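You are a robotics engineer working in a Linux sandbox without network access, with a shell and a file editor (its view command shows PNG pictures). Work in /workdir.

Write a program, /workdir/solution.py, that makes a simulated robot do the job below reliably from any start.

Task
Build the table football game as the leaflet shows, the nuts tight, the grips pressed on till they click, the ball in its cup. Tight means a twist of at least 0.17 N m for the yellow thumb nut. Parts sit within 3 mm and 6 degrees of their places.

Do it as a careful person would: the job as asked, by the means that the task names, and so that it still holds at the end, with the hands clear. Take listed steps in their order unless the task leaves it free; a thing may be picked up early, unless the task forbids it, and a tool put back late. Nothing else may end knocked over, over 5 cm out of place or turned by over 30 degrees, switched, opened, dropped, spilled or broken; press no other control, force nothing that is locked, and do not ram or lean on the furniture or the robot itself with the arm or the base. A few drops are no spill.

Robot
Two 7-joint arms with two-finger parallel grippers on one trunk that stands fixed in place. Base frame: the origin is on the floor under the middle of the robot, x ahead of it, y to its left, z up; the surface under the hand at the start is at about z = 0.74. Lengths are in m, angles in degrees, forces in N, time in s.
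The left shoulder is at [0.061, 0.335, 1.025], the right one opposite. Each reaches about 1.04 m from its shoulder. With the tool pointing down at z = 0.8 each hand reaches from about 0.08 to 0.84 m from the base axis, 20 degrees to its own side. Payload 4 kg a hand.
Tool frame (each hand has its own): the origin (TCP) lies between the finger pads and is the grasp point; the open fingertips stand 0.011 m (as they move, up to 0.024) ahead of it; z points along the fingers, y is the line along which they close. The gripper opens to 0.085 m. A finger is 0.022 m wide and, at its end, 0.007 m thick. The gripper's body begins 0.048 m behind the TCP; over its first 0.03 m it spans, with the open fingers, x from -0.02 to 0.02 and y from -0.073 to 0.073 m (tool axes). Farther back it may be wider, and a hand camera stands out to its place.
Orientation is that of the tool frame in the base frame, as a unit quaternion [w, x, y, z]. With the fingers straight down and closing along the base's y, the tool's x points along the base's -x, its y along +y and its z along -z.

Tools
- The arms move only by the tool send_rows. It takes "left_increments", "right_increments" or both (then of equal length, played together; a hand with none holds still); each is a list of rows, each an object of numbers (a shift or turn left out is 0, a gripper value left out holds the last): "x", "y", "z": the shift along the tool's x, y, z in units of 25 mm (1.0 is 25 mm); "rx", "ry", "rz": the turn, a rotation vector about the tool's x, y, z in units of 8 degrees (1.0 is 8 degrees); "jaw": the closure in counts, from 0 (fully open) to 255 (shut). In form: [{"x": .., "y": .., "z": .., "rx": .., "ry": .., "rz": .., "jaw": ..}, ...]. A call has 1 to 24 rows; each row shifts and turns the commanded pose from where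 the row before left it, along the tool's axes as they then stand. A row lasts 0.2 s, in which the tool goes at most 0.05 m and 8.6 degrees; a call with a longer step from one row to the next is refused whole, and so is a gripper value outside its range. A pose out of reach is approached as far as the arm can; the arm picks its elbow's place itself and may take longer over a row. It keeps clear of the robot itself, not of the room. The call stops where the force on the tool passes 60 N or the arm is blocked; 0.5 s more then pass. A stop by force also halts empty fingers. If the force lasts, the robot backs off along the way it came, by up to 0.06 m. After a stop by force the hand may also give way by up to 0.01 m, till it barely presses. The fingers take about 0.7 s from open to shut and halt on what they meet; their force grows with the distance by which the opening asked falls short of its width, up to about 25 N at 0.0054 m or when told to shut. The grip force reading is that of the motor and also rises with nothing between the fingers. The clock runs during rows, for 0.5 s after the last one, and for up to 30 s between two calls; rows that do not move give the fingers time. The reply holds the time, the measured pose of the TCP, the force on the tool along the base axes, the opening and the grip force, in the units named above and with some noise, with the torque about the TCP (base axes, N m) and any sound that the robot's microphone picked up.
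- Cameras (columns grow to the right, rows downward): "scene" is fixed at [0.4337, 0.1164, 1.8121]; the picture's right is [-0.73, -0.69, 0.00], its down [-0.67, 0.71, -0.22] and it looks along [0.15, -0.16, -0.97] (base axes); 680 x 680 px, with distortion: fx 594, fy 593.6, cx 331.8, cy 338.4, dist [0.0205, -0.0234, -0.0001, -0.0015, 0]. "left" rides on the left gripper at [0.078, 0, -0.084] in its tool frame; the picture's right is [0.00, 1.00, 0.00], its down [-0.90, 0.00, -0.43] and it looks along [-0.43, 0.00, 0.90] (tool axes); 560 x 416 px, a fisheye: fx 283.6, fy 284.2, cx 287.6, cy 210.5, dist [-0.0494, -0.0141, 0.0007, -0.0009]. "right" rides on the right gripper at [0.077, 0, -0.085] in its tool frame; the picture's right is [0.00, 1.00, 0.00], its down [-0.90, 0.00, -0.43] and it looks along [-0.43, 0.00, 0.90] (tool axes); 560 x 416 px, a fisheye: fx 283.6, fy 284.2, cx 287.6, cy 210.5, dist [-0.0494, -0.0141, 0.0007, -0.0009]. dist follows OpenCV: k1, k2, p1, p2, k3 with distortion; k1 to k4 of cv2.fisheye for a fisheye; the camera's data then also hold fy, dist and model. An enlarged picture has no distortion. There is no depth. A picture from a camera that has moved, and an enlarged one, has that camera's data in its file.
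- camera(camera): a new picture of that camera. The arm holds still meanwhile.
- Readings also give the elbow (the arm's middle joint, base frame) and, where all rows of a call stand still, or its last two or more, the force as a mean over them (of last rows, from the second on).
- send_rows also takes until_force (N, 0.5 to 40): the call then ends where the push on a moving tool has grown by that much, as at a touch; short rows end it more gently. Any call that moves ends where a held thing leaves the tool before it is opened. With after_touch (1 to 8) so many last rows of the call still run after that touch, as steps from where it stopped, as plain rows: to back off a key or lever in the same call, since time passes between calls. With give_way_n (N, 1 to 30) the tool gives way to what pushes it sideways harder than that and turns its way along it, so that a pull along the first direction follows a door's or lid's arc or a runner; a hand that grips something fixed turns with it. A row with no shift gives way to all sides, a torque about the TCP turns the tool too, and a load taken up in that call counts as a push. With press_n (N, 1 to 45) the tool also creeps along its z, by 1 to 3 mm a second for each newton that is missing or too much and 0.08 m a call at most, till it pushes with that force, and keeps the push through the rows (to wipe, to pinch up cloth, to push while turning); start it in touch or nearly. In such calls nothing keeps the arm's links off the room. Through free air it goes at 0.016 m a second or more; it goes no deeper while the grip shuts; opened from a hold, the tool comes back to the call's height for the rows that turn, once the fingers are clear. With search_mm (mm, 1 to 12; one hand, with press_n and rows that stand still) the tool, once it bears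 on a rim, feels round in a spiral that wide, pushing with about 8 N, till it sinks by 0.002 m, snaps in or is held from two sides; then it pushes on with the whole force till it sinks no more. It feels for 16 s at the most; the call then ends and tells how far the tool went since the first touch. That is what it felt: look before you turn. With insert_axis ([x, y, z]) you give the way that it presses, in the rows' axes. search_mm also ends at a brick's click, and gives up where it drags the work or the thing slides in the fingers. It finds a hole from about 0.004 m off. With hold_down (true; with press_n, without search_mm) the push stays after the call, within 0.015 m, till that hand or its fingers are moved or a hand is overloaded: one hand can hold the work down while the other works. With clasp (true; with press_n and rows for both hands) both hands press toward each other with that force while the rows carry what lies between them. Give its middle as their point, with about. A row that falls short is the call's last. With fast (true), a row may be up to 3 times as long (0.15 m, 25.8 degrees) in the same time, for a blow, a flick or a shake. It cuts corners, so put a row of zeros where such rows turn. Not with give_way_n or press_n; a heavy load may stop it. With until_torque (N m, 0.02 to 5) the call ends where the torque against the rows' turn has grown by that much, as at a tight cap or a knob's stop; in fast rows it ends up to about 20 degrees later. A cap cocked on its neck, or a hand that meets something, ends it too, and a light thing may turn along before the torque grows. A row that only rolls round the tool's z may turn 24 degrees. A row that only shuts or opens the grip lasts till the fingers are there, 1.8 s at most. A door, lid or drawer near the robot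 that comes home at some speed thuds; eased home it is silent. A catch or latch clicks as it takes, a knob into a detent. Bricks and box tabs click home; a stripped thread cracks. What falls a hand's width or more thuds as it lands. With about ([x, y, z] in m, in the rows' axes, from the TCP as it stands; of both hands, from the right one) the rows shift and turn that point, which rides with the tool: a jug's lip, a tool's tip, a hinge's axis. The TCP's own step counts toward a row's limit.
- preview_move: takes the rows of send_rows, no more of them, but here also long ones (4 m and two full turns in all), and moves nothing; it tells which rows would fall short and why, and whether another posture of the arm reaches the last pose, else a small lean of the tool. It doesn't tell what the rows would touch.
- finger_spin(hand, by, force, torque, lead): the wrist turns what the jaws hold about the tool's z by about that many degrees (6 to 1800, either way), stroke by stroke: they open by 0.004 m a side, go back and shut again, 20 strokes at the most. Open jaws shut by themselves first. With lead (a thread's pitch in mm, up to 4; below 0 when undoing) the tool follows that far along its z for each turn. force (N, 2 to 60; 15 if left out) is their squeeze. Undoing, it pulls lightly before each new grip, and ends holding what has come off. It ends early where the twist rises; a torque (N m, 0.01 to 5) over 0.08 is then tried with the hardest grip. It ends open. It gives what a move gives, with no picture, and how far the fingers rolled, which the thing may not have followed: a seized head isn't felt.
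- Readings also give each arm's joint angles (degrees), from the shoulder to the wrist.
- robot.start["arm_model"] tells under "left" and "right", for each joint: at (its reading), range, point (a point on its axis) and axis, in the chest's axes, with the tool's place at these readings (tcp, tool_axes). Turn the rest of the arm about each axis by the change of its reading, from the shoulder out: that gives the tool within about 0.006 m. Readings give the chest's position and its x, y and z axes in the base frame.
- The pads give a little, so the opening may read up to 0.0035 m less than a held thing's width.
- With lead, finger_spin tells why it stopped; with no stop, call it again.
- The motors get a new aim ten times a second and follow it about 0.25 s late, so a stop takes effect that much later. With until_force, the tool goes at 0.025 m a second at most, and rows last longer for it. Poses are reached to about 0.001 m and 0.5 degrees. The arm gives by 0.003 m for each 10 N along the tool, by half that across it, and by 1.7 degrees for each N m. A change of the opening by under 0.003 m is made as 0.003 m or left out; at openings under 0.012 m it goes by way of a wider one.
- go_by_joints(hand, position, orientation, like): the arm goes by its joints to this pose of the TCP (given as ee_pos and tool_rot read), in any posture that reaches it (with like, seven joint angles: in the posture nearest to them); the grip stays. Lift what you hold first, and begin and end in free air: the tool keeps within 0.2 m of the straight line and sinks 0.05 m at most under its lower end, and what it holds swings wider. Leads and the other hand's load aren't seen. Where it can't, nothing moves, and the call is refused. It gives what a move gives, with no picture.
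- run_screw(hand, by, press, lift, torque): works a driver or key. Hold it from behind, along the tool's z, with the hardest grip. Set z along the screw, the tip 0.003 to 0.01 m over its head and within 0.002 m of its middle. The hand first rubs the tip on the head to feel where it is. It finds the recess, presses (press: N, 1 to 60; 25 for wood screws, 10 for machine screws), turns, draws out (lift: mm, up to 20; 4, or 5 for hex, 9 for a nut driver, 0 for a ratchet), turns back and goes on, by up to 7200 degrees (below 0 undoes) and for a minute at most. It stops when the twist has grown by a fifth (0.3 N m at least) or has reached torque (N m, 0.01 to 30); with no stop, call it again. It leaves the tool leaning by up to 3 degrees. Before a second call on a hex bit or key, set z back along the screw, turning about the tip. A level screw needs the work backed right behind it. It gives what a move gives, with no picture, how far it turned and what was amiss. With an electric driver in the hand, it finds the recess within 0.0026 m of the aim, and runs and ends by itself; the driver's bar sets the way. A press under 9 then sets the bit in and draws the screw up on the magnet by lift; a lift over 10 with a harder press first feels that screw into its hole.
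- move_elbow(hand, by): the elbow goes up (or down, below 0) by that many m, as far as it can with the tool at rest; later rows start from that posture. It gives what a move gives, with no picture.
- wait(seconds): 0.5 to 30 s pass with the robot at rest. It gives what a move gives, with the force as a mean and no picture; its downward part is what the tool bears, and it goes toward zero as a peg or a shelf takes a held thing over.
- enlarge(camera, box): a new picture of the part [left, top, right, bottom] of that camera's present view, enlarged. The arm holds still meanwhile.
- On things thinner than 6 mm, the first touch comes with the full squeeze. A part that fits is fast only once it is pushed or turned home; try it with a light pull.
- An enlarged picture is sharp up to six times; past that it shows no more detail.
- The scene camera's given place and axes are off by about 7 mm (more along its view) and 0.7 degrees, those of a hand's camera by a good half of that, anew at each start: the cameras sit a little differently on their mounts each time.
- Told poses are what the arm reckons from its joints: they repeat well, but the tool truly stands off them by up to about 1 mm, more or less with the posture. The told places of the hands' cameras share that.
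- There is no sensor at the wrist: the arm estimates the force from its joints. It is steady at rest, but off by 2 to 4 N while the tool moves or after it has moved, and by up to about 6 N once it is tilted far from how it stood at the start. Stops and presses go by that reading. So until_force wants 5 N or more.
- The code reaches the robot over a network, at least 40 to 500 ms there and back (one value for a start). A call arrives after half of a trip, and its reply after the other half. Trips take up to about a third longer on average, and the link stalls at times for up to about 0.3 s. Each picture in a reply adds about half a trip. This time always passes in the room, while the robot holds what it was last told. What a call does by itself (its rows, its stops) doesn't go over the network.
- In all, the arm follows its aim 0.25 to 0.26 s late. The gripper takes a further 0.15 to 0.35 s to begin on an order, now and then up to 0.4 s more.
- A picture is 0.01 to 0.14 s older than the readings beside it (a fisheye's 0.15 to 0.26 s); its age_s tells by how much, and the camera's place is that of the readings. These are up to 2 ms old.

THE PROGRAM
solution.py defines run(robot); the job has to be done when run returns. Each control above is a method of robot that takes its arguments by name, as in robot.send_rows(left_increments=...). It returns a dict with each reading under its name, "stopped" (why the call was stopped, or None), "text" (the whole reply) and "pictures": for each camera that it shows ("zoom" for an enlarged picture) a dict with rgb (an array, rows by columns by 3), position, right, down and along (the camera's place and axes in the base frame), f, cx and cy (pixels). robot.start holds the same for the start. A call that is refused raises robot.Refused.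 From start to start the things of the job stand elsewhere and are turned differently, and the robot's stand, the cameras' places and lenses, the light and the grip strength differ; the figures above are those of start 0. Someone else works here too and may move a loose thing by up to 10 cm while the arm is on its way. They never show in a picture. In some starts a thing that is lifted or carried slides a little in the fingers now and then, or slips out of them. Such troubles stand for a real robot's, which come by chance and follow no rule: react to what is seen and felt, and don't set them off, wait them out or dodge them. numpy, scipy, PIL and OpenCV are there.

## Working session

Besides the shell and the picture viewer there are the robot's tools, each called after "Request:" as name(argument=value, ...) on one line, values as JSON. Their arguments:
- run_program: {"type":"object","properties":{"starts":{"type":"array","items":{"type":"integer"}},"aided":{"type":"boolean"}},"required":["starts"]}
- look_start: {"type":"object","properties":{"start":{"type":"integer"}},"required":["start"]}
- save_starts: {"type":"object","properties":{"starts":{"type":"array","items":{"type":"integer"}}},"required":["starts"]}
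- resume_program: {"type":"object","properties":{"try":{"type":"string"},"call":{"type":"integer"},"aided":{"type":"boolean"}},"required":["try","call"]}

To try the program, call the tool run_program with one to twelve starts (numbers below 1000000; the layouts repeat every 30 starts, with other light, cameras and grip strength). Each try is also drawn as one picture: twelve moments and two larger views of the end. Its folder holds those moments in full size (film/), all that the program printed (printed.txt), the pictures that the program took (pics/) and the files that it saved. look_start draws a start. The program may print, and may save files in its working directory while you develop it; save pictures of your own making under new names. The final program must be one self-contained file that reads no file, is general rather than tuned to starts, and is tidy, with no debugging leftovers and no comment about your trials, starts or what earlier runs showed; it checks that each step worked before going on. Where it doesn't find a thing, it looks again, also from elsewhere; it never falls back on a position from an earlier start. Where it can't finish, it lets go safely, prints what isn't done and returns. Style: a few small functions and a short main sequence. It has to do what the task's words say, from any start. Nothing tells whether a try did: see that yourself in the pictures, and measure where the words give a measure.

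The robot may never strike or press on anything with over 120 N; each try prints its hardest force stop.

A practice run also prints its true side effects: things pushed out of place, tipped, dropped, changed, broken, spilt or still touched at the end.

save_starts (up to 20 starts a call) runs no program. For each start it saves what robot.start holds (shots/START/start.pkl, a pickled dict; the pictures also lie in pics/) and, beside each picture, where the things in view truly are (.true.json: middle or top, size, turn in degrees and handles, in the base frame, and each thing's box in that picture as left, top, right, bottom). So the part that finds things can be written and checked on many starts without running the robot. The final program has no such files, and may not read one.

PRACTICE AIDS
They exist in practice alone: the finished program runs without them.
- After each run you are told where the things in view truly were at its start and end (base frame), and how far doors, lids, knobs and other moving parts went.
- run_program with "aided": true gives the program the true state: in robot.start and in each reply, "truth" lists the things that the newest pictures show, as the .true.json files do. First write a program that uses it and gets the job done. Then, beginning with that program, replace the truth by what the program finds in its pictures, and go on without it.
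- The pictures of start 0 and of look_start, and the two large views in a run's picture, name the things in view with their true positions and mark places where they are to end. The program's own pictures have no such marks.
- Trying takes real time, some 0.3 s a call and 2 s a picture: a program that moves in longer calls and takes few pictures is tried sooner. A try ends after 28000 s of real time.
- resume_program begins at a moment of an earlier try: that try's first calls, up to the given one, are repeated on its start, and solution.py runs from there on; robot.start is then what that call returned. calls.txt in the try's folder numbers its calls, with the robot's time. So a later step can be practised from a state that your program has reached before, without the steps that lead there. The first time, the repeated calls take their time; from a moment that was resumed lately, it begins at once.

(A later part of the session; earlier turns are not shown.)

```bash
cd /workdir; cut -c1-260 runs/046_start216/log.txt | head -120; ls runs/046_start216 | head -30
```

```text
#387 t913 locate cabinet (0.3686,[544.7 -54.3 740.0 y-90.4]) (0.001105,[464.4 219.2 740.0 y123.4]) (0,None) tilted (0,None)
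#397 t940 calibrate right 0.7353 [545.3 -56.4 740.0 y-90.4] [1.9 1.0 -4.5 y0.0 s0.3]
#420 t989 calibrate left 0.6979 [545.4 -58.3 740.0 y-90.5] [-2.8 1.6 -5.5 y0.1 s0.2]
#420 t989 locate rack (0.474,[726.1 360.5 740.0 y0.4]) (0.2221,[725.9 361.6 740.0 y-90.0]) (0.1389,[702.0 360.6 740.0 y179.9]) tilted (0,None)
#420 t989 locate red score bar (0.5183,[580.2 -532.1 740.0 y-3.7]) (0.0675,[544.2 -441.0 740.0 y142.2]) (0.03753,[620.7 -585.9 740.0 y77.4]) tilted (0,None)
#420 t989 locate blue score bar (0.5906,[544.1 -441.1 740.0 y142.2]) (0.02759,[566.7 496.9 740.0 y-105.2]) (0.001372,[842.4 -638.5 740.0 y0.1]) tilted (0,None)
#420 t989 locate top rail (0.5751,[539.4 408.9 746.0 y74.0]) (0.1964,[583.7 562.5 746.0 y73.9]) (0.1732,[751.1 -653.6 746.0 y-179.9]) tilted (0,None)
#420 t989 locate top rail (0.1732,[751.1 -653.6 746.0 y-179.9]) (0.1498,[916.1 -653.4 746.0 y0.0]) (0,None) tilted (0,None)
#420 t989 locate red grip (0.8074,[762.8 -312.4 749.2 y-179.0]) (0.8018,[763.6 -312.4 749.2 y1.1]) (0.799,[687.5 -293.2 749.2 y-166.7]) tilted (0,None)
#420 t989 locate red grip (0.799,[687.5 -293.2 749.2 y-166.7]) (0.7862,[688.1 -293.0 749.2 y13.0]) (0.001012,[779.3 -328.3 749.2 y89.1]) tilted (0,None)
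#420 t989 locate blue grip (0.8691,[759.0 -236.3 749.2 y-33.0]) (0.8408,[758.6 -236.0 749.2 y147.1]) (0.8332,[587.0 -320.2 749.2 y19.6]) tilted (0,None)
#420 t989 locate blue grip (0.8332,[587.0 -320.2 749.2 y19.6]) (0.8283,[586.4 -320.4 749.2 y-160.4]) (0.001205,[760.5 -257.4 749.2 y-135.9]) tilted (0,None)
#420 t989 locate thumb nut (0.768,[841.4 -249.3 740.0 y14.8]) (0.768,[841.4 -249.3 740.0 y-165.2]) (0.6986,[632.7 -378.3 740.0 y31.1]) tilted (0,None)
#420 t989 locate thumb nut (0.6986,[632.7 -378.3 740.0 y31.1]) (0.6986,[632.7 -378.3 740.0 y-148.9]) (0.6318,[517.0 -351.3 740.0 y44.7]) tilted (0,None)
#420 t989 locate thumb nut (0.6318,[517.0 -351.3 740.0 y44.7]) (0.6318,[517.0 -351.3 740.0 y-135.3]) (0.6017,[569.8 -386.8 740.0 y59.6]) tilted (0,None)
#420 t989 locate thumb nut (0.6017,[569.8 -386.8 740.0 y59.6]) (0.6017,[569.8 -386.8 740.0 y-120.4]) (0,None) tilted (0,None)
#439 t1055 review cabinet 0.3897
#439 t1055 review rack 0.4587
#439 t1055 review top rail False
#439 t1055 review top rail 0.56
#439 t1055 review thumb nut 0.7663
#439 t1055 review thumb nut 0.6904
#439 t1055 review thumb nut 0.6261
#439 t1055 review thumb nut 0.6346
#439 t1055 review red grip 0.8197
#439 t1055 review red grip 0.776
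#439 t1055 review blue grip 0.8681
#439 t1055 review blue grip 0.8425
#439 t1055 review red score bar 0.5309
#439 t1055 review blue score bar 0.5962
#445 t1073 locate top rail (0.1388,[455.8 -36.4 809.0 y87.2 s90.0]) (0.1175,[456.3 -37.0 808.0 y87.1]) (0.06168,[457.2 -35.5 822.0 y87.3]) tilted (0.1678,[455.7 -36.7 810.8 y87.5 s90.0]) (0.1668,[455.6 -36.7 810.6 y87.4 s90.0])
#445 t1073 locate top rail (0.1725,[750.8 -653.8 746.0 y-180.0]) (0.1712,[750.1 -652.8 747.0 y0.0 s90.0]) (0.1483,[914.6 -653.8 746.0 y-0.1]) tilted (0.1749,[751.3 -655.7 743.0 y-179.5 s0.7]) (0.1732,[752.5 -657.8 739.7 y-179.2 s1.1])
#453 t1127 locate top rail (0,None) tilted (0,None)
#453 t1127 STATE 5
#453 t1127 route top rail left 21.8 12 [458.5 23.3 830.8 y-92.7 s0.2] [695.9 391.7 816.8 y0.4 s60.0] False
#459 t1147 inspect top rail 0.02997 0 [456.9 -33.9 810.8 y-91.7 s90.0] (0.002979,0.8003)
#459 t1147 end True
#461 t1150 inspect top rail 0.1357 0 [455.6 -34.0 810.8 y-92.5 s90.0] (0.00268,0.05748)
#461 t1150 end True
#463 t1153 inspect top rail 0.1989 0 [455.5 -34.0 810.8 y-92.6 s90.0] (0.002665,0.1072)
#463 t1153 end True
#466 t1163 grasp top rail 0.014 12
#468 t1166 route top rail left 0.2465 14 [458.5 26.0 829.8 y-92.9 s0.2] [459.9 2.5 830.3 y-90.5] True
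#471 t1170 inspect top rail 0.01157 0 [452.7 -31.8 809.8 y86.2 s0.2] (0.003619,0.99)
#471 t1170 end True
#473 t1173 inspect top rail 0.04363 0 [453.0 -32.0 809.8 y86.3 s0.2] (0.003226,0.85)
#473 t1173 end False
#475 t1176 inspect top rail 0.05973 0 [453.4 -32.0 809.8 y86.2 s0.2] (0.002956,0.9063)
#475 t1176 end False
#475 t1176 TROUBLE the top rail isn't where it was
#496 t1216 review cabinet 0.3846
#496 t1216 review rack 0.4523
#496 t1216 review top rail False
#496 t1216 review top rail 0.587
#496 t1216 review thumb nut 0.7786
#496 t1216 review thumb nut 0.6677
#496 t1216 review thumb nut 0.5607
#496 t1216 review thumb nut 0.5811
#496 t1216 review red grip 0.8004
#496 t1216 review red grip 0.7977
#496 t1216 review blue grip 0.8631
#496 t1216 review blue grip 0.8357
#496 t1216 review red score bar 0.537
#496 t1216 review blue score bar 0.589
#502 t1233 locate top rail (0.1579,[452.0 -54.9 809.0 y85.9 s90.0]) (0.1359,[451.5 -55.1 808.0 y85.9]) (0.06015,[614.6 -71.5 758.0 y89.7]) tilted (0.156,[451.5 -54.7 811.5 y87.4 s90.0]) (0.1536,[451.4 -54.8 812.1 y88.0 s90.0])
#502 t1233 locate top rail (0.1944,[750.2 -653.2 747.0 y-0.1 s90.0]) (0.1908,[750.7 -654.2 746.0 y179.9]) (0.1383,[956.0 -653.1 747.0 y0.1 s90.0]) tilted (0.1925,[749.4 -654.8 745.3 y1.1 s1.5]) (0.1909,[750.8 -654.9 744.8 y0.1 s90.0])
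#510 t1287 locate top rail (0,None) tilted (0,None)
#510 t1287 route top rail left 21.8 12 [456.3 5.0 829.3 y-94.1] [695.9 391.7 816.8 y0.4 s60.0] False
#518 t1311 inspect top rail 0.02659 0 [451.7 -55.9 809.0 y-93.2 s90.0] (0.001041,0.8647)
#518 t1311 end True
#520 t1314 inspect top rail 0.05302 0 [451.7 -55.7 809.0 y-94.1 s90.0] (0.0008451,0.03272)
#520 t1314 end True
#522 t1317 inspect top rail 0.09261 0 [451.8 -56.0 809.0 y-94.1 s90.0] (0.001137,0.01897)
#522 t1317 end True
#522 t1317 TROUBLE the top rail isn't where it was
#545 t1360 review cabinet 0.4014
#545 t1360 review rack 0.4974
#545 t1360 review top rail False
#545 t1360 review top rail 0.5434
#545 t1360 review thumb nut 0.7587
#545 t1360 review thumb nut 0.6946
#545 t1360 review thumb nut 0.6682
#545 t1360 review thumb nut 0.6782
#545 t1360 review red grip 0.8072
#545 t1360 review red grip 0.7798
#545 t1360 review blue grip 0.8641
#545 t1360 review blue grip 0.8425
#545 t1360 review red score bar 0.5081
#545 t1360 review blue score bar 0.6005
#551 t1378 locate top rail (0.1547,[452.1 -55.1 809.0 y86.0 s90.0]) (0.136,[452.5 -36.6 808.0 y86.1]) (0.07651,[452.9 -57.6 822.0 y87.2]) tilted (0.1613,[451.9 -55.5 810.5 y86.2 s90.0]) (0.1584,[451.9 -55.5 810.5 y86.3 s90.0])
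#551 t1378 locate top rail (0.167,[749.3 -652.8 747.0 y0.0 s90.0]) (0.1654,[750.3 -653.8 746.0 y-180.0]) (0.1222,[912.0 -652.9 747.0 y0.1 s90.0]) tilted (0.17,[745.4 -657.9 738.4 y-174.0 s11.1]) (0.1684,[746.1 -657.8 737.7 y-165.3 s90.0])
#559 t1432 locate top rail (0,None) tilted (0,None)
#559 t1432 route top rail left 21.8 12 [456.2 4.7 829.3 y-94.0] [695.9 391.7 816.8 y0.4 s60.0] False
#565 t1452 inspect top rail 0.03006 0 [452.3 -56.0 809.0 y86.9 s90.0] (0.0009244,0.8654)
#565 t1452 end True
#567 t1455 inspect top rail 0.05355 0 [451.5 -56.0 809.0 y85.8 s90.0] (0.001054,0.2179)
#567 t1455 end True
#569 t1458 inspect top rail 0.09362 0 [452.0 -56.1 809.0 y85.8 s90.0] (0.0009773,0.2321)
#569 t1458 end True
#569 t1458 TROUBLE the top rail isn't where it was
#590 t1498 review cabinet 0.3885
#590 t1498 review rack 0.4501
#590 t1498 review top rail False
#590 t1498 review top rail 0.5782
#590 t1498 review thumb nut 0.7603
#590 t1498 review thumb nut 0.685
#590 t1498 review thumb nut 0.6186
#590 t1498 review thumb nut 0.5841
#590 t1498 review red grip 0.8022
#590 t1498 review red grip 0.7962
#590 t1498 review blue grip 0.871
#590 t1498 review blue grip 0.8321
#590 t1498 review red score bar 0.5308
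#590 t1498 review blue score bar 0.5849
#596 t1516 locate top rail (0.158,[452.0 -54.7 809.0 y85.9 s90.0]) (0.1484,[451.5 -54.7 808.0 y85.9]) (0.05496,[614.3 -72.1 758.0 y89.3]) tilted (0.1715,[451.7 -55.3 809.9 y86.3 s90.0]) (0.1698,[451.7 -55.4 809.8 y86.4 s90.0])
#596 t1516 locate top rail (0.2003,[750.9 -653.6 746.0 y-179.9]) (0.1999,[914.7 -653.5 746.0 y-0.0]) (0.1982,[750.1 -652.6 747.0 y0.1 s90.0]) tilted (0.2056,[916.4 -656.4 741.6 y-2.1 s90.0]) (0.2049,[918.7 -657.8 739.4 y-1.9 s90.0])
#604 t1570 locate top rail (0,None) tilted (0,None)
#604 t1570 route top rail left 21.8 12 [456.4 5.1 829.3 y-94.1] [695.9 391.7 816.8 y0.4 s60.0] False
#610 t1590 inspect top rail 0.03013 0 [452.2 -56.1 809.0 y87.0 s90.0] (0.001439,1.099)
#610 t1590 end True
calls.txt
drift.txt
f
film
film.png
log.txt
pics
printed.txt
solution.py
state_5.pkl
v
```

```bash
cd /workdir/dev; cat e_shop.py
```

```text
# ---------------------------------------------------------------- the work table

WIDE = [90, 0, 470, 380]
LOW, HIGH = np.array([0.28, -0.76]), np.array([1.06, 0.88])
SIZE = tuple(np.ceil((HIGH - LOW) / CELL).astype(int))
CLEAR, UNDER = TABLE + 0.115, TABLE + 0.04


class Shop:
    """The arms, the parts and what is known of where they are."""

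    def __init__(self, robot):
        self.robot = robot
        self.arms = {side: Arm(robot, side) for side in ("left", "right")}
        self.parts = kit()
        self.cabinet, self.rack = Part("cabinet", cabinet_shape()), Part("rack", rack_shape())
        self.top, self.backdrop, self.retries = None, None, 0
        self.stock()

    def stock(self):
        """The rack's shape takes in what is still in it."""
        inside = [part for part in self.parts if part.berth is not None]
        self.rack.shape = rack_shape() + [solid for part in inside for solid in placed(part.shape, part.berth)]

    def loose(self):
        return [part for part in self.parts if part.seat is None and part.berth is None]

    def solids(self, *but):
        return [solid for part in [self.cabinet, self.rack] + self.loose() if part not in but for solid in part.solids()]

    def heights(self, *but):
        return np.maximum(footprint(self.solids(*but), LOW, SIZE), self.backdrop)

    def use(self, side):
        """The arm on that side, with the other one out of its way."""
        for arm in self.arms.values():
            if arm.side != side:
                park(arm)
        return self.arms[side]

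    def variation(self):
        """Between -1 and 1, and different after each mishap, so that a new look is taken from elsewhere."""
        return wrap(0.76 * self.retries, 2.0)


def cells(points):
    return tuple(np.clip(np.round((np.asarray(points)[..., :2] - LOW) / CELL).astype(int), 0, np.array(SIZE) - 1).T)


def overhead(arm, pose):
    """The pose raised till hand and load clear everything, and drawn in till the arm reaches it."""
    lowest = apply(pose, hand_points(0))[:, 2].min()
    if arm.load:
        lowest = min(lowest, foot(arm.load, pose @ arm.held))
    raised = shift(z=max(0, CLEAR - lowest + (steepness(pose) / 2500 if arm.load else 0.05))) @ pose
    options = (shift(*part * (arm.shoulder - pose[:3, 3])[:2]) @ raised for part in np.arange(0, 0.4, 0.01))
    return next((option for option in options if arm.posture(option, 16, 2) is not None), raised)


def travel(arm, target):
    """Go to a pose; unless it is close by, over the top of everything."""
    distance, angle = gap(arm.aim, target)
    over = [overhead(arm, pose) for pose in (arm.aim, target) if distance > 0.012 or angle > 8]
    if over and arm.load is None and abs(arm.joints[2] + 20) > 25 and arm.posture(over[1], 0, 0) is not None:
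        arm.move(over[0])
        over = [] if arm.swing(over[1]) else over[1:]
    arm.move(*over, target)
    distance, angle = gap(arm.pose, target)
    show(arm, "SHORT", distance > 0.005 or angle > 2.5)
    if distance > 0.015 or angle > 6:
        arm.barred.append(target)
        raise Trouble(f"the {arm.side} hand doesn't get there")


def park(arm):
    rest = downward([0.38, 0.55 * arm.sign, 1.02])
    if gap(arm.pose, rest)[0] > 0.02:
        travel(arm, rest)


def spread(arm):
    """Rise clear of everything and open the fingers, so that they hide little."""
    if arm.opening < 0.08:
        arm.move(overhead(arm, arm.aim))
        arm.jaws(85)


def sidestep(arm, count=1):
    """Move the camera a little, which also takes it out of a glare."""
    way = turn(z=70 * (1 - count))[:3, :3] @ (arm.aim[:3, 1] * [1, 1, 0])
    travel(arm, overhead(arm, shift(*0.07 * way * np.sign(way @ (arm.shoulder - arm.aim[:3, 3]))) @ arm.aim))


def framing(arm, solids, margin):
    """The square of the hand camera's fisheye picture that holds these solids."""
    points = apply(inv(arm.pose @ arm.camera @ arm.mount), corners_of(solids))
    across = np.linalg.norm(points[:, :2], axis=1, keepdims=True) + 1e-9
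    angle = np.arctan2(across, points[:, 2:])
    pixels = points[:, :2] / across * angle * (1 + arm.lens["dist"][0] * angle ** 2) * arm.lens["f"]
    pixels = np.clip(pixels + [arm.lens["cx"], arm.lens["cy"]], WIDE[:2], WIDE[2:])
    size = int(np.clip(np.ptp(pixels, axis=0).max() + 2 * margin, 130, 380))
    left, top = np.clip((pixels.min(0) + pixels.max(0) - size) // 2, WIDE[:2], np.subtract(WIDE[2:], size)).astype(int).tolist()
    return [left, top, left + size, top + size]


def look(arm, at=None, margin=25):
    """A view from the hand's camera: one enlarged on some solids, or a wide one in which the load counts as hidden."""
    picture = arm.robot.enlarge(camera=arm.side, box=framing(arm, at, margin) if at else WIDE)["pictures"]["zoom"]
    arm.pose = camera_pose(picture) @ inv(arm.camera)
    load = masked(placed(arm.load.shape, arm.held)) if arm.load and not at else []
    return View(picture, arm.balance, arm.mount, placed(hand_shape(1000 * arm.opening) + load, arm.pose))


# ---------------------------------------------------------------- surveying and searching

NEEDED, SURE = {"goal": 0.25, "grip": 0.25, "ball": 0.2}, 0.4


def locate(shop, part, plan, anyhow=False):
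    """The quality and pose of the best match for the part where nothing else is known to be.

    It is sought standing on the table or, with anyhow, lying in any way on anything.
    """
    around, anyhow = shop.solids(part), anyhow and part.seats
    table = (shop.top * (shop.backdrop < TABLE + 0.05))[cells(plan.grid)].T * (plan.grid[..., 0] < (1.04 if anyhow else 0.96))
    tops = {TABLE: table * (grown(footprint(around, plan.low, plan.size), 0.004) == 0)}
    if anyhow:
        near = grown(footprint(shop.cabinet.solids() + shop.rack.solids(), plan.low, plan.size), 0.02) > 0
        tops.update({TABLE + height: near for height in ((0.012, 0.046, 0.062) if part.kind == "ball" else (0.012, 0.062, 0.076))})
    guesses = [guess for lie in (part.lies + part.hangs if anyhow else part.lies[:1]) for height, allowed in tops.items()
               if allowed.any() for guess in plan.matches(part, lie, height, allowed, 2 if anyhow else 3)]
    results = settle(part, plan.views, guesses, around)
    tilted = rummage(part, plan.views, results, around) if anyhow and part.kind != "ball" else [(0.0, None)]
    log("locate", part.name, *results[:3], "tilted", *tilted[:2])
    quality, pose = results[0] if results[0][0] > 0.85 * tilted[0][0] else tilted[0]
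    return quality, pose if quality > NEEDED.get(part.kind, 0.15) else None


def scan(shop, side):
    """Views of this arm's half of the table."""
    arm, views = shop.use(side), []
    spread(arm)
    for x, y, lean in ((0.5, 0.47 + 0.05 * arm.sign, 0), (0.7, 0.42, -20), (0.7, 0.15, -20), (0.5, 0.12, 0)):
        travel(arm, overhead(arm, downward([x, y * arm.sign + 0.06 * shop.variation(), 1.0], 15 * shop.variation(), lean)))
        views.append(look(arm))
    return views


def calibrate(shop, arm, views, spot):
    """Find how the camera sits on its mount, from views of the cabinet with the hand turned."""
    views, pose, mount = list(views), shop.cabinet.pose, arm.mount
    for aside, yaw in ((0, 120), (0, 30), (0, -60), (0.12, -120)):
        travel(arm, overhead(arm, downward(np.add(spot, [0, aside * arm.sign, 0]), yaw * arm.sign)))
        views.append(look(arm))
    for search in (0.012, 0.004):
        pose, share, change = fit(views, shop.cabinet.shape, pose, FLAT, shop.solids(shop.cabinet), search, [5, 5, 5, 0.5, 0.5, 0.5])
        mount = mount @ change
    log("calibrate", arm.side, share, pose, mount)
    if share > 0.85 * arm.fitness:
        shop.cabinet.pose, arm.mount, arm.fitness = pose, mount, share


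def map_table(shop, plan):
    """Find the table's top and the things on it, and heights to keep over for what stands at its back."""
    bare = cv2.morphologyEx((plan.layer("table", TABLE) > 0.6).astype(np.uint8), cv2.MORPH_OPEN, np.ones((7, 7)))
    patches = cv2.findContours(bare, cv2.RETR_EXTERNAL, cv2.CHAIN_APPROX_SIMPLE)[0]
    outline = np.vstack([patch for patch in patches if cv2.contourArea(patch) > 0.08 * max(map(cv2.contourArea, patches))])
    shop.top = cv2.fillConvexPoly(np.zeros_like(bare), np.round(cv2.boxPoints(cv2.minAreaRect(outline))).astype(np.int32), 1)
    for part in [shop.rack] + sorted(shop.loose(), key=lambda part: ["bar", "goal", "rail", "grip", "nut"].index(part.kind)):
        part.pose = locate(shop, part, plan)[1]
    strange = (1 - bare) * shop.top * (plan.grid[..., 0] > 0.82) * (grown(shop.heights(), 0.02) == 0)
    strange = cv2.morphologyEx(strange, cv2.MORPH_OPEN, np.ones((15, 15)))
    shop.backdrop = strange * (TABLE + 0.02 + 1.5 * clearance(strange))


def survey(shop):
    """Tune both hands' cameras to the light and to their mounts, and map the table."""
    shop.top, shop.backdrop, views = np.ones(SIZE, np.uint8), np.zeros(SIZE, np.float32), []
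    for side in ("right", "left"):
        arm = shop.arms[side]
        arm.balance = np.ones(3)
        own = scan(shop, side)
        arm.balance = table_colour(own[1])
        for view in own:
            view.rgb /= arm.balance / arm.balance.mean()
        if shop.cabinet.pose is None:
            shop.cabinet.pose = locate(shop, shop.cabinet, Plan(own, (0.4, -0.3), (0.96, 0.4)))[1]
        need(shop.cabinet)
        calibrate(shop, arm, own, [0.6, 0.03, 0.95])
        views += own
    map_table(shop, Plan(views, LOW, HIGH))
    need(shop.rack, *shop.loose())


def study(shop, part, near):
    """Look at a place from three sides; gives the quality and pose of the best match for the part there."""
    point, reach = np.clip(near[:2, 3], [0.42, -0.64], [0.95, 0.72]), 0.11 + radius(part.shape)
    arm, views = shop.use("left" if point[1] > 0 else "right"), []
    bearing = np.degrees(np.arctan2(*(point - arm.shoulder[:2])[::-1]))
    square = placed([("hidden", np.array([[x, y, 0] for x in (-reach, reach) for y in (-reach, reach)]))], shift(*point, TABLE + 0.03))
    spread(arm)
    for yaw in np.array([-100, 0, 100]) + 25 * shop.variation():
        poses = [shift(*point, TABLE) @ turn(z=bearing) @ turn(y=-lean) @ downward([0, 0, 0.17 + 0.3 * reach], yaw) @ shift(x=0.04)
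                 for lean in range(0, 50, 8)]
        travel(arm, overhead(arm, next((pose for pose in poses if arm.posture(pose) is not None), poses[0])))
        views.append(look(arm, square, 0))
    return locate(shop, part, Plan(views, point - reach, point + reach, shop.solids()), anyhow=True)


def need(*things):
    for thing in things:
        if thing.pose is None:
            raise Trouble(f"the {thing.name} isn't found")


def review(shop):
    """Look over the table again, and search for what isn't where it should be: near there, or else anywhere."""
    views, things = scan(shop, "left") + scan(shop, "right"), [shop.cabinet, shop.rack] + shop.loose()
    for thing in things:
        quality = thing.pose is not None and settle(thing, views, [thing.pose], shop.solids(thing), turns=1)[0][0]
        log("review", thing.name, quality)
        if quality < 0.25:
            thing.lose()
    for thing in (thing for thing in things if thing.pose is None):
        finds = [(0.0, None) if thing.last is None else study(shop, thing, thing.last)]
        if finds[0][0] < SURE and (guess := locate(shop, thing, Plan(views, LOW, HIGH, shop.solids()), anyhow=True)[1]) is not None:
            finds.append(study(shop, thing, guess))
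        thing.pose = max(finds, key=lambda find: find[0])[1]


# ---------------------------------------------------------------- choosing grasps and places

class Room:
    """Rates poses of an arm by reach and by the room left round the fingers, which may reach under the rods."""

    def __init__(self, arm, shop, solids, care=1.0, back=0.09):
        low = [solid for solid in solids if solid[1][:, 2].min() < UNDER]
        maps = [np.maximum(np.maximum(footprint(some, LOW, SIZE), shop.backdrop), TABLE) for some in (low, solids)]
        self.layers = [(np.dstack([grown(heights, by) for heights in maps]), care * cost)
                       for by, cost in ((0, np.inf), (0.002, 6), (0.006, 2), (0.012, 0.5))]
        self.arm, self.back = arm, back

    def cost(self, tool, opening, steepest=STEEPEST):
        if steepness(tool) > steepest:
            return np.inf
        points = apply(tool, hand_points(opening))
        under = cells(points) + ((points[:, 2] > UNDER) * 1,)
        cost = next((cost for layer, cost in self.layers if (layer[under] > points[:, 2]).any()), 0) + steepness(tool) / 30
        for pose, bend, margin in ((tool, 22, 8), (tool @ shift(z=-self.back), 10, 4), (shift(z=0.06) @ tool, 10, 4)):
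            barred = any(np.less(gap(pose, other), (0.03, 20)).all() for other in self.arm.barred)
            if cost == np.inf or barred or (joints := self.arm.posture(pose, bend, margin)) is None:
                return np.inf
            cost += ((joints[6] / 150) ** 4 + (joints[5] / 110) ** 12 + (15 / joints[3]) ** 2) / 3
        return cost

    def leaving(self, tool, grasp):
        return self.cost(tool, wide(grasp))


def wide(grasp):
    """The opening with which a grasp is begun where there is room."""
    return 85 if grasp.width > 60 else grasp.width + 14


def entering(room, tool, grasp):
    """The cost of beginning a grasp and the opening for it, which is narrow only if it has to be."""
    cost = room.cost(tool, wide(grasp))
    return (cost, wide(grasp)) if cost < np.inf else (8 + room.cost(tool, grasp.width + 7), grasp.width + 7)


class Stop:
    """Poses in which a part may be left, each with an effort, and the best of them for each grasp; it is taken from the first."""

    def __init__(self, part, poses, rate):
        poses = [(effort, pose @ twist) for effort, pose in poses for twist in part.twists] or [(np.inf, np.eye(4))]
        table = np.array([[effort + rate(pose @ grasp.tool, grasp) for grasp in part.grasps] for effort, pose in poses])
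        self.costs, self.poses = table.min(0), [poses[index][1] for index in table.argmin(0)]
        self.taking = table[:len(part.twists)].min(0)

    def to(self, other):
        return (self.taking + other.costs).min()


def spots(shop, part, arm):
    """Places on the bare table within reach and out of the cabinet's way, the best first.

    Good ones are roomy, near and, for small things that could bounce off the table, well back from its edge.
    """
    inside, bare = clearance(shop.top), clearance(shop.heights(part) == 0)
    room = np.minimum(np.minimum(bare, inside + 0.012), np.minimum(clearance(1 - reserved(shop)) + 0.012, 0.04))
    room[(inside < 0.014) | (reserved(shop) > 0)] = 0
    grid = np.moveaxis(np.indices(SIZE), 0, -1) * CELL + LOW
    near = (np.linalg.norm(grid - arm.shoulder[:2], axis=2) < 0.67) * (grid[..., 1] * arm.sign > -0.05) * (np.abs(grid[..., 1]) < 0.6)
    merit = 0.2 * np.minimum(inside, 0.13) * (part.kind != "rail") - 0.04 * np.linalg.norm(grid - part.pose[:2, 3], axis=2)
    lying, found = np.degrees(np.arctan2(part.pose[1, 0], part.pose[0, 0])), []
    for yaw in np.arange(0, 180, 15) if part.kind == "rail" else lying + np.arange(0, 360, 45):
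        around = cv2.erode(room, stamp(placed(part.shape, part.lies[0]), yaw))
        turned = abs(wrap(yaw - lying, 180 if part.kind == "rail" else 360))
        score = np.where(near & (around > 0.012), around + merit - 2e-5 * turned, -np.inf)
        cell = np.unravel_index(score.argmax(), SIZE)
        if np.isfinite(score[cell]):
            found.append((score[cell], shift(*grid[cell], TABLE) @ turn(z=yaw)))
    return [spot for _, spot in sorted(found, key=lambda spot: -spot[0])][:8]


def table_stops(shop, part, arm, lies):
    """Rests on the table; the part may fall a little into a lie that the fingers can't lay it in."""
    room, places = Room(arm, shop, shop.solids(part)), spots(shop, part, arm)
    return [Stop(part, [(drop + 0.1 * rank, spot @ mm(z=drop) @ lie) for drop in (0, 7)], room.leaving)
            for lie in lies for rank, spot in enumerate(places)]


def rack_stops(shop, part, arm):
    """Rests across the emptied rack, where there is room to set a rail on its edge so that it tips onto its broad side."""
    if part.kind != "rail" or any(other.kind == "rod" and other.berth is not None for other in shop.parts):
        return []
    room, edgeways = Room(arm, shop, shop.solids(part)), [mm(z=3.5) @ turn(x=roll) for roll in (-30, 30)]
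    return [Stop(part, [(7, shop.rack.pose @ mm(x, y, 58) @ way @ part.lies[0]) for way in [np.eye(4)] + edgeways], room.leaving)
            for x, y in product((-30, 0, 30), (-46, 46))]


def route(shop, part, ends):
    """The first leg of the easiest way to one of the stops that ends(arm) gives, with rests in between if need be.

    Gives the arm, the grasp, the part's poses at both ends of the leg and whether that is all of the way, or None.
    """
    for arm in sorted(shop.arms.values(), key=lambda arm: arm.side != part.side):
        room, goals = Room(arm, shop, shop.solids(part)), ends(arm)
        start = Stop(part, [(0, part.pose)],
                     lambda tool, grasp: entering(room, tool, grasp)[0] + 2 * max(0, part.tried.count(grasp) - 1))
        for lies in ((), part.lies[:1], part.lies) if start.costs.min() < np.inf else ():
            stops = goals + (table_stops(shop, part, arm, lies) + rack_stops(shop, part, arm) if lies else [])
            onward = [0 if stop in goals else np.inf for stop in stops]
            for _ in range(3):
                onward = [min([own] + [5 + stop.to(other) + rest for other, rest in zip(stops, onward)])
                          for stop, own in zip(stops, onward)]
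            ways = [(start.to(stop) + rest, stop) for stop, rest in zip(stops, onward)]
            cost, stop = min(ways, key=lambda way: way[0], default=(np.inf, None))
            if cost < np.inf:
                best = (start.costs + stop.costs).argmin()
                log("route", part.name, arm.side, cost, part.grasps[best].width, start.poses[best] @ part.grasps[best].tool, stop.poses[best] @ part.grasps[best].tool, stop in goals)
                return arm, part.grasps[best], start.poses[best], stop.poses[best], stop in goals
    return None


# ---------------------------------------------------------------- picking and putting

def shows_end(views, pose, around):
    """Whether a rail is seen to end where it should; its sides look the same however far it has moved along."""
    stretches = [[placed([box("dark", side * np.array(span), (-7, 7), (-6, 6))], pose) for span in ((132, 149), (157, 174))]
                 for side in (-1, 1)]
    return any(0.5 * likeness(views, last, around) > likeness(views, beyond, around) + 0.03 for last, beyond in stretches)


def inspect(shop, arm, part):
    """Look closely at where the part lies, again from elsewhere while it is in doubt."""
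    views, circular = [], part.kind == "ball" or part.kind == "nut" and abs(part.pose[2, 2]) > 0.95
    for needed in (0.4, 0.25, 0.8 * NEEDED.get(part.kind, 0.15)):
        if views:
            sidestep(arm, len(views))
        views.append(look(arm, part.solids()))
        results = settle(part, views, [part.pose], shop.solids(part), ROUND if circular else FLAT, 0.005, 1 if circular else None)
        quality, pose = results[0]
        log("inspect", part.name, quality, results[1][0], pose, gap(part.pose, pose) if pose is not None else None)
        log("end", part.kind == "rail" and pose is not None and shows_end(views, pose, shop.solids(part)))
        if quality > needed and (part.kind != "rail" or shows_end(views, pose, shop.solids(part))):
            part.pose = pose
            return
    if shop.rack.pose is not None and gap(shop.rack.pose, part.pose)[0] < 0.12:
        shop.rack.lose()
    part.lose()
    raise Trouble(f"the {part.name} isn't where it was")


def sight_load(arm):
    """How well the load is seen in the fingers and how it has moved there; it is taken to have slid only if that is plain."""
    shape = placed(arm.load.shape, arm.held)
    view = look(arm, placed(shape, arm.pose), 35)
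    seen = arm.pose @ shift(*np.median(arm.skews, 0))
    poses = [fit([view], shape, seen, freedom, search=0.005)[0] for freedom in ([2, 0.5] + [0.01] * 4, [4, 0.5, 3, 0.01, 4, 0.01])]
    shifted, slid = ((view.agreement(placed(shape, pose)), inv(seen) @ pose) for pose in poses)
    log("hold", arm.load.name, view.agreement(placed(shape, seen)), shifted[0], slid[0], shifted[1][:3, 3] * 1000, slid[1][:3, 3] * 1000, rotvec(slid[1])[1], true_hold(arm), np.median(arm.skews, 0) * 1000)
    sunk, tipped = abs(slid[1][2, 3]), abs(rotvec(slid[1])[1])
    plain = slid[0] > shifted[0] + 0.1 + (sunk / 0.02) ** 2 and (sunk > 0.0018 or tipped > 2.5)
    return slid if plain or arm.load.kind == "rail" and tipped > 6 else shifted


def inspect_hold(arm, fresh=False, limit=5):
    """Allow for where the load sits in the fingers, up to so many mm and degrees.

    An offset that fresh grasps keep showing is the camera's own skew.
    """
    if arm.load.kind == "ball":
        return
    quality, change = sight_load(arm)
    if quality < 0.35:
        sidestep(arm)
        quality, change = sight_load(arm)
    distance, angle = gap(np.eye(4), change)
    if fresh and angle < 0.5:
        skew = np.median(arm.skews, 0)
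        arm.skews.append(skew + change[:3, 3])
        change = shift(*skew - np.median(arm.skews, 0)) @ change
    if quality > 0.3:
        arm.held = change @ arm.held
    if quality <= 0.3 or 1000 * distance > limit or angle > limit:
        raise Trouble(f"the {arm.load.name} has slid in the fingers")


def grab(arm, part, grasp):
    """Go down over the part and shut the fingers on it."""
    tool = part.pose @ grasp.tool @ shift(z=-0.004 * (part.kind == "ball"))
    travel(arm, tool @ shift(z=-0.09))
    part.lose()
    arm.check(arm.move(tool, until_force=8), f"no way down to the {part.name}")
    arm.trim(tool)
    if np.linalg.norm(arm.force) > 13:
        raise Trouble(f"the fingers bear on something by the {part.name}")
    if part.kind == "ball":
        arm.jaws(23)
        arm.move(arm.aim @ shift(z=0.008), step=0.001, until_force=5)
        show(arm, "rim")
    arm.jaws(0)
    log("grasp", part.name, arm.opening, grasp.width)
    if not -4.5 < 1000 * arm.opening - grasp.width < (3 if part.kind == "rail" else 2):
        raise Trouble(f"the fingers missed the {part.name}")
    held, centred = inv(arm.pose) @ part.last, inv(grasp.tool)
    arm.load, arm.held, arm.source = part, shift(held[0, 3] - centred[0, 3], 0, held[2, 3] - centred[2, 3]) @ centred, part.last


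def pick(shop, arm, part, grasp, planned):
    """Lift the part; tells False, and leaves it, if from close by or by its width it turns out to lie otherwise."""
    shop.use(arm.side).jaws(entering(Room(arm, shop, shop.solids(part)), planned @ grasp.tool, grasp)[1])
    travel(arm, planned @ grasp.tool @ shift(z=-0.09))
    part.pose = planned
    inspect(shop, arm, part)
    if gap(planned, part.pose)[1] > 20:
        return False
    grab(arm, part, grasp)
    if part.kind == "rail" and abs(narrower := grasp.width - 1000 * arm.opening) > 1:
        release(arm)
        part.pose = mm(z=narrower / 2) @ arm.source @ turn(x=90)
        return False
    arm.check(arm.move(shift(z=0.06) @ arm.aim, until_force=15), f"the {part.name} isn't lifted")
    return True


def release(arm, by=9):
    """Open the fingers by so many mm and draw them back."""
    part, arm.load = arm.load, None
    part.last = arm.pose @ arm.held
    arm.jaws(1000 * arm.opening + (4 if part.kind == "ball" else by))
    arm.move(arm.aim @ shift(z=-0.06))


def touch_down(arm, pose):
    """Lower the load to a pose, keeping the hand off the table; gives how far above that it came to bear on something."""
    tool = pose @ inv(arm.held)
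    spare = apply(tool, hand_points(round(1000 * arm.opening) + 14))[:, 2].min() - TABLE
    travel(arm, shift(z=0.06) @ tool)
    arm.move(shift(z=-min(0.006, spare - 0.0005)) @ tool, until_force=6)
    show(arm, "set down")
    return arm.pose[2, 3] - tool[2, 3]


def foot(part, pose):
    """The height of the part's lowest point."""
    return corners_of(placed(part.shape, pose))[:, 2].min()


def set_down(shop, arm, pose):
    """Leave the load at a rest, and look for it there if it had to fall a little."""
    part, short = arm.load, touch_down(arm, pose)
    if short > 0.012:
        raise Trouble(f"something is in the way of the {part.name}")
    ground = foot(part, pose)
    racked = ground > TABLE + 0.02
    release(arm, 24 if racked else 14)
    if racked:
        pose = shift(z=ground - foot(part, on_face(pose))) @ on_face(pose)
    falls = short > 0.004 or not racked and ground > TABLE + 0.002
    part.pose = study(shop, part, pose)[1] if falls else pose
    need(part)


def lying_on(shop, area):
    """The loose parts that lie on these cells of the table, the tallest first."""
    parts = [part for part in shop.loose() if part.pose is not None and foot(part, part.pose) < TABLE + 0.005
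             and (area * footprint(part.solids(), LOW, SIZE)).any()]
    return sorted(parts, key=lambda part: -corners_of(part.solids())[:, 2].max())


def aside(shop, part):
    return lambda arm: table_stops(shop, part, arm, part.lies if part.kind == "rail" else part.lies[:1])


def over(shop, part, above):
    """The cells where other things reach higher than the part's foot: those clear above it, or the rest."""
    bottom, top = np.percentile(corners_of(part.solids())[:, 2], [0, 100])
    solids = [(colour, corners) for colour, corners in shop.solids(part)
              if corners[:, 2].max() > bottom + 0.003 and (corners[:, 2].min() > top) == above]
    return footprint(solids, LOW, SIZE) > 0


def way_out(shop, part):
    """The shift along the ground that brings the part most into the open and into reach, or None."""
    walls, own = over(shop, part, False) | (shop.top == 0), np.argwhere(footprint(part.solids(), LOW, SIZE))
    room = np.minimum(clearance(~(walls | over(shop, part, True))), 0.045)

    def rate(way):
        under = cells(LOW + own * CELL + way[:2])
        far = min(np.linalg.norm((part.pose[:3, 3] + way - arm.shoulder)[:2]) for arm in shop.arms.values())
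        return walls[under].sum(), room[under].min() - 0.1 * np.linalg.norm(way) - 0.5 * max(0, far - 0.68)

    (touching, score), best = rate(np.zeros(3)), None
    for spin in spins(15):
        for way in np.arange(0.008, 0.1, 0.004)[:, None] * spin[:3, 0]:
            hits, value = rate(way)
            if hits > touching:
                break
            if value > score + 0.001:
                score, best = value, way
    return best


def slide_out(shop, part):
    """Press on a part that the fingers can't get round and slide it into the open; tells whether there was a way."""
    corners, way = corners_of(part.solids()), way_out(shop, part)
    if way is None or corners[:, 2].min() > TABLE + 0.016:
        return False
    tops = [np.r_[solid.mean(0)[:2], solid[:, 2].max()] for _, solid in part.solids()]
    middle = max(tops, key=lambda top: top[2] - 0.5 * np.linalg.norm((top - corners.mean(0))[:2])) - 0.003 * way / np.linalg.norm(way)
    reach = 0.014 * part.pose[:3, 0] * [1, 1, 0] * (part.kind not in ("nut", "ball"))
    options, bearing = [], np.degrees(np.arctan2(way[1], way[0]))
    for arm in shop.arms.values():
        room = Room(arm, shop, shop.solids(part))
        for aside, aslant, lean, yaw in product((0, -1, 1), range(0, 360, 45), (0, 15, 25, 35, 48), range(0, 360, 90)):
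            tool = turn(z=bearing + aslant) @ turn(y=lean) @ downward([0, 0, 0], yaw)
            tips = apply(tool, corners_of(hand_shape(0)[:2]))
            tool = shift(*middle + aside * reach - tips[tips[:, 2] < tips[:, 2].min() + 0.0003].mean(0)) @ tool
            options.append((room.cost(tool, 0) + room.cost(shift(*way) @ tool, 0) + 3 * abs(aside) + aslant / 1e4, arm, tool))
    cost, arm, tool = min(options, key=lambda option: option[0])
    log("slide", part.name, way * 1000, cost, arm.side, tool)
    if cost == np.inf:
        return False
    shop.use(arm.side).jaws(0)
    travel(arm, tool @ shift(z=-0.07))
    part.lose()
    arm.move(tool @ shift(z=0.004), until_force=5)
    show(arm, "pressed")
    arm.push(-0.002 * UP)
    show(arm, "pressed")
    arm.move(shift(*way) @ arm.aim, step=0.004, until_force=25)
    show(arm, "slid")
    arm.move(arm.aim @ shift(z=-0.07))
    part.pose = study(shop, part, shift(*way) @ part.last)[1]
    log("slid to", part.last, part.pose)
    need(part)
    return True


def unblock(shop, part):
    """Make room for the fingers: put a neighbour aside, or slide it or the part away; tells whether there was a way."""
    others = [other for other in lying_on(shop, grown(footprint(part.solids(), LOW, SIZE), 0.03)) if other is not part]
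    for other in others:
        if route(shop, other, aside(shop, other)):
            set_down(shop, *fetch(shop, other, aside(shop, other)))
            return True
    return any(slide_out(shop, thing) for thing in [part] + others)


def fetch(shop, part, ends):
    """Take the part in a grasp that suits one of the ends; gives the arm and the pose that it is bound for."""
    for _ in range(8):
        covered = (over(shop, part, True) * footprint(part.solids(), LOW, SIZE)).any()
        leg = None if covered else route(shop, part, ends)
        if leg is None and not unblock(shop, part):
            break
        if leg is not None:
            arm, grasp, start, end, last = leg
            part.tried.append(grasp)
            if pick(shop, arm, part, grasp, start):
                inspect_hold(arm, fresh=True, limit=5 if last else 12)
                if last:
                    return arm, end
                set_down(shop, arm, end)
    part.lose()
    raise Trouble(f"no way is found to move the {part.name}")
```

```bash
cd /workdir; ls runs/046_start216/v | head -60 | tr '\n' ' '; cat dev/w.py; cat dev/b_vision.py
```

```text
381.pkl 383.pkl 385.pkl 387.pkl 389.pkl 393.pkl 395.pkl 397.pkl 404.pkl 406.pkl 408.pkl 410.pkl 412.pkl 416.pkl 418.pkl 420.pkl 424.pkl 426.pkl 428.pkl 430.pkl 433.pkl 435.pkl 437.pkl 439.pkl 441.pkl 443.pkl 445.pkl 449.pkl 451.pkl 453.pkl 459.pkl 461.pkl 463.pkl 471.pkl 473.pkl 475.pkl 481.pkl 483.pkl 485.pkl 487.pkl 490.pkl 492.pkl 494.pkl 496.pkl 498.pkl 500.pkl 502.pkl 506.pkl 508.pkl 510.pkl 518.pkl 520.pkl 522.pkl 528.pkl 532.pkl 534.pkl 536.pkl 539.pkl 541.pkl 543.pkl # w.py RUN cols size N... : montage of saved views (N) or fit overlays (N_k)
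import sys,pickle,cv2,numpy as np
run=sys.argv[1];cols=int(sys.argv[2]);S=int(sys.argv[3]);ims=[]
for n in sys.argv[4:]:
    r=run
    if '/' in n: r,n=n.split('/')
    im=cv2.imread(f'/workdir/runs/{r}/f/{n}.jpg') if '_' in n else np.clip((pickle.load(open(f'/workdir/runs/{r}/v/{n}.pkl','rb'))['rgb'][:,:,::-1]/255*1.3)**0.8*255,0,255).astype('u1')
    im=cv2.resize(im,(S,S),interpolation=cv2.INTER_AREA);cv2.putText(im,n,(4,16),0,0.5,(255,0,255),1);ims.append(im)
while len(ims)%cols: ims.append(ims[0]*0)
cv2.imwrite('/workdir/dev/v.png',np.vstack([np.hstack(ims[i:i+cols]) for i in range(0,len(ims),cols)]))


# ---------------------------------------------------------------- pictures and model fitting

COLOURS = ["table", "red", "blue", "green", "yellow", "dark", "white", "wood", "brown", "hidden", "bright"]


def tint(rgb, colour):
    """How much each pixel is of this colour: about 1 if it is, about 0 on the table."""
    r, g, b = np.moveaxis(rgb, -1, 0)
    total = r + g + b + 0.12
    if colour == "red":
        return np.clip(3.0 * (r - g - np.maximum(g - b, 0)) / total, 0, 1)
    if colour == "blue":
        return np.clip(4.5 * (b - np.maximum(r, g)) / total, 0, 1)
    if colour == "green":
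        return np.clip(5.0 * (g - np.maximum(r, b)) / total, 0, 1)
    if colour == "yellow":
        return np.clip(4.0 * (np.minimum(r, g) - b) / total, 0, 1)
    if colour == "wood":
        return np.clip(7.0 * (np.minimum(r, 1.2 * g) - b) / total, 0, 1)
    if colour == "brown":
        return np.clip(8.0 * (r - b) / total, 0, 1) * np.clip(3.0 * (0.95 - g), 0, 1)
    if colour == "table":
        return np.clip(2.0 - 60.0 * (rgb.max(-1) - rgb.min(-1)) / total, 0, 1) * (total > 1.3)
    if colour == "bright":
        return np.clip(2.5 * (rgb.mean(-1) - 0.75), 0, 1.2) * tint(rgb, "white")
    if colour == "white":
        return np.clip(1.5 - 4.0 * (rgb.max(-1) - rgb.min(-1)) / total, 0, 1) * np.clip(total - 0.5, 0, 1)
    return np.clip(0.9 - 1.1 * rgb.max(-1) + np.clip(5.0 * (b - r) / total, -0.3, 0.4), 0, 1)


class View:
    """An enlarged picture, in units of the table's colour, with its camera's pose."""

    def __init__(self, picture, balance, mount, blind=()):
        self.rgb = (picture["rgb"] / balance).astype(np.float32)
        self.focal, self.centre = picture["f"], np.array([picture["cx"], picture["cy"]])
        self.pose = camera_pose(picture) @ mount
        self.blind = list(blind)
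        self.rgb /= np.percentile(self.rgb.mean(2)[self.draw([]) == 0], 80)

    def project(self, points):
        local = apply(inv(self.pose), points)
        return local[..., :2] / np.maximum(local[..., 2:], 0.01) * self.focal + self.centre

    def draw(self, solids):
        """A picture of colour numbers, higher solids over lower ones."""
        labels = np.zeros(self.rgb.shape[:2], np.uint8)
        for colour, corners in sorted(list(solids) + self.blind, key=lambda solid: solid[1][:, 2].max()):
            hull = cv2.convexHull(np.clip(self.project(corners) * 8, -1e5, 1e5).astype(np.int32))
            cv2.fillConvexPoly(labels, hull, COLOURS.index(colour), shift=3)
        return labels

    def outline(self, solids, around=()):
        """Points on the visible colour borders of the solids, their normals in the picture and colours."""
        labels = self.draw(list(solids) + list(around))
        points, normals, colours = [], [], []
        for colour, corners in solids:
            pixels = self.project(corners)
            ring = cv2.convexHull(pixels.astype(np.float32), returnPoints=False)[:, 0]
            sides = pixels[np.roll(ring, -1)] - pixels[ring]
            lengths = np.linalg.norm(sides, axis=1) + 1e-9
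            ends = np.cumsum(lengths)
            along = np.arange(min(2, ends[-1] / 2), ends[-1], max(4, ends[-1] / 600))
            side = np.searchsorted(ends, along)
            part = (1 - (ends[side] - along) / lengths[side])[:, None]
            points.append(corners[ring[side]] * (1 - part) + corners[np.roll(ring, -1)[side]] * part)
            normals.append(sides[side, ::-1] * [1, -1] / lengths[side, None])
            colours.append(np.full(len(side), COLOURS.index(colour)))
        points, normals, colours = map(np.concatenate, (points, normals, colours))
        pixels = self.project(points)
        inner, outer, further = (sample(labels, pixels + normals * reach, cv2.INTER_NEAREST)
                                 for reach in (-1.0, 2.0, 4.0))
        hidden = COLOURS.index("hidden")
        keep = (inner == colours) & (outer != colours) & (colours != hidden) & (further != hidden)
        keep &= ((pixels > 4) & (pixels < np.array(labels.shape[::-1]) - 5)).all(1)
        return points[keep], normals[keep], colours[keep]

    def edges(self, points, normals, colours, reach):
        """How far along its normal the picture has each border, and whether it has one."""
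        steps = np.arange(-reach - 3, reach + 4)
        strips = sample(self.rgb, self.project(points)[:, None] + normals[:, None] * steps[:, None])
        match = np.zeros(strips.shape[:2])
        for number in np.unique(colours):
            match[colours == number] = tint(strips[colours == number], COLOURS[number])
        drop = np.maximum(match[:, :-4], match[:, 1:-3]) - np.minimum(match[:, 3:-1], match[:, 4:])
        places = steps[2:-2]
        best = np.argmax(drop * (1 - 0.3 * np.abs(places) / (reach + 1)), 1)
        slope = np.linalg.norm(strips[:, 3:-1] - strips[:, 1:-3], axis=2)
        weight = slope ** 3 * (np.abs(places - places[best, None]) <= 2) * (drop > 0.5 * drop.max(1)[:, None]) + 1e-12
        return weight @ places / weight.sum(1), drop[np.arange(len(best)), best] > 0.25

    def agreement(self, solids, around=()):
        """The share of the solids' outline that lies on an edge of the picture."""
        points, normals, colours = self.outline(solids, around)
        if len(points) == 0:
            return 0.0
        reach = 0.0006 * self.focal / np.median(apply(inv(self.pose), points)[:, 2])
        miss, found = self.edges(points, normals, colours, int(2 * reach) + 2)
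        return np.mean(found / (1 + (miss / reach) ** 4))


def table_colour(view):
    """The commonest hue among the brighter pixels that look at the table."""
    places = np.mgrid[0.46:0.86:0.005, -0.6:0.75:0.005, TABLE:1:1].reshape(3, -1).T
    pixels = view.project(places)
    colours = sample(view.rgb, pixels[((pixels > 0) & (pixels < len(view.rgb) - 1)).all(1)]) + 1e-3
    colours = colours[(colours[:, 1] > np.percentile(colours[:, 1], 40)) & (colours.max(1) < 0.99 * view.rgb.max())]
    hues = colours / colours[:, 1:2]
    hue = np.median(hues, 0)
    for reach in (0.15, 0.08, 0.04):
        hue = hues[np.linalg.norm(hues - hue, axis=1) < reach].mean(0)
    return hue


def camera_pose(picture):
    pose = shift(*picture["position"])
    pose[:3, :3] = Rotation.from_matrix(np.c_[picture["right"], picture["down"], picture["along"]]).as_matrix()
    return pose


def sample(image, pixels, mode=cv2.INTER_LINEAR):
    grid = pixels.reshape(len(pixels), -1, 2).astype(np.float32)
    values = cv2.remap(image, grid, None, mode, borderMode=cv2.BORDER_REPLICATE)
    return values.reshape(pixels.shape[:-1] + image.shape[2:])


def placed(solids, pose):
    return [(colour, apply(pose, corners)) for colour, corners in solids]


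def corners_of(solids):
    return np.vstack([corners for _, corners in solids])


def masked(solids):
    return [("hidden", corners) for _, corners in solids]


def nudge(change):
    return shift(*change[:3]) @ turn(*np.degrees(change[3:6]))


def fit(views, solids, guess, freedom, around=(), search=0.006, mount_freedom=None):
    """The pose near the guess at which the solids' outline lies on the pictures' edges.

    freedom says how far the pose may stray along and about its own axes (mm, degrees). Gives the
    pose, the share of the outline that was found, and the shift of the camera if that is let free.
    """
    units = np.repeat([1e-3, np.pi / 180], 3)
    stiffness = 1 / (np.r_[freedom, mount_freedom or [1e-6] * 6] * np.tile(units, 2)) ** 2
    change, told, share = np.zeros(12), [view.pose for view in views], 0.0
    for stage in (1, 0.7, 0.4, 0.2, 0.1, 0.1):
        pose = guess @ nudge(change)
        slopes, misses, reaches, total = [], [], [], 0
        for view, camera in zip(views, told):
            view.pose = camera @ nudge(change[6:])
            points, normals, colours = view.outline(placed(solids, pose), around)
            total += len(points)
            if len(points) == 0:
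                continue
            seen = apply(inv(view.pose), points)
            reach = int(np.clip(stage * search * view.focal / np.median(seen[:, 2]), 3, 60))
            miss, found = view.edges(points, normals, colours, reach)
            pull = np.c_[normals, -(normals * seen[:, :2]).sum(1) / seen[:, 2]] * view.focal / seen[:, 2:]
            own = pull @ (inv(pose) @ view.pose)[:3, :3].T
            slope = np.c_[own, np.cross(apply(inv(pose), points), own), -pull, -np.cross(seen, pull)]
            slopes.append(slope[found]), misses.append(miss[found]), reaches.append(np.full(found.sum(), reach))
        if sum(map(len, misses)) < 8:
            return guess, 0.0, np.eye(4)
        slope, miss, reach = map(np.concatenate, (slopes, misses, reaches))
        step = np.zeros(12)
        for softness in (1.0, 0.6, 0.4, 0.3, 0.3):
            weight = 0.4 / (1 + ((miss - slope @ step) / (softness * reach)) ** 2) ** 2
            step = np.linalg.solve(slope.T * weight @ slope + np.diag(stiffness),
                                   slope.T * weight @ miss - stiffness * change)
        change += step
        share = np.sum(np.abs(miss - slope @ step) < 0.6 * reach) / total
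    return guess @ nudge(change), share, nudge(change[6:])
```

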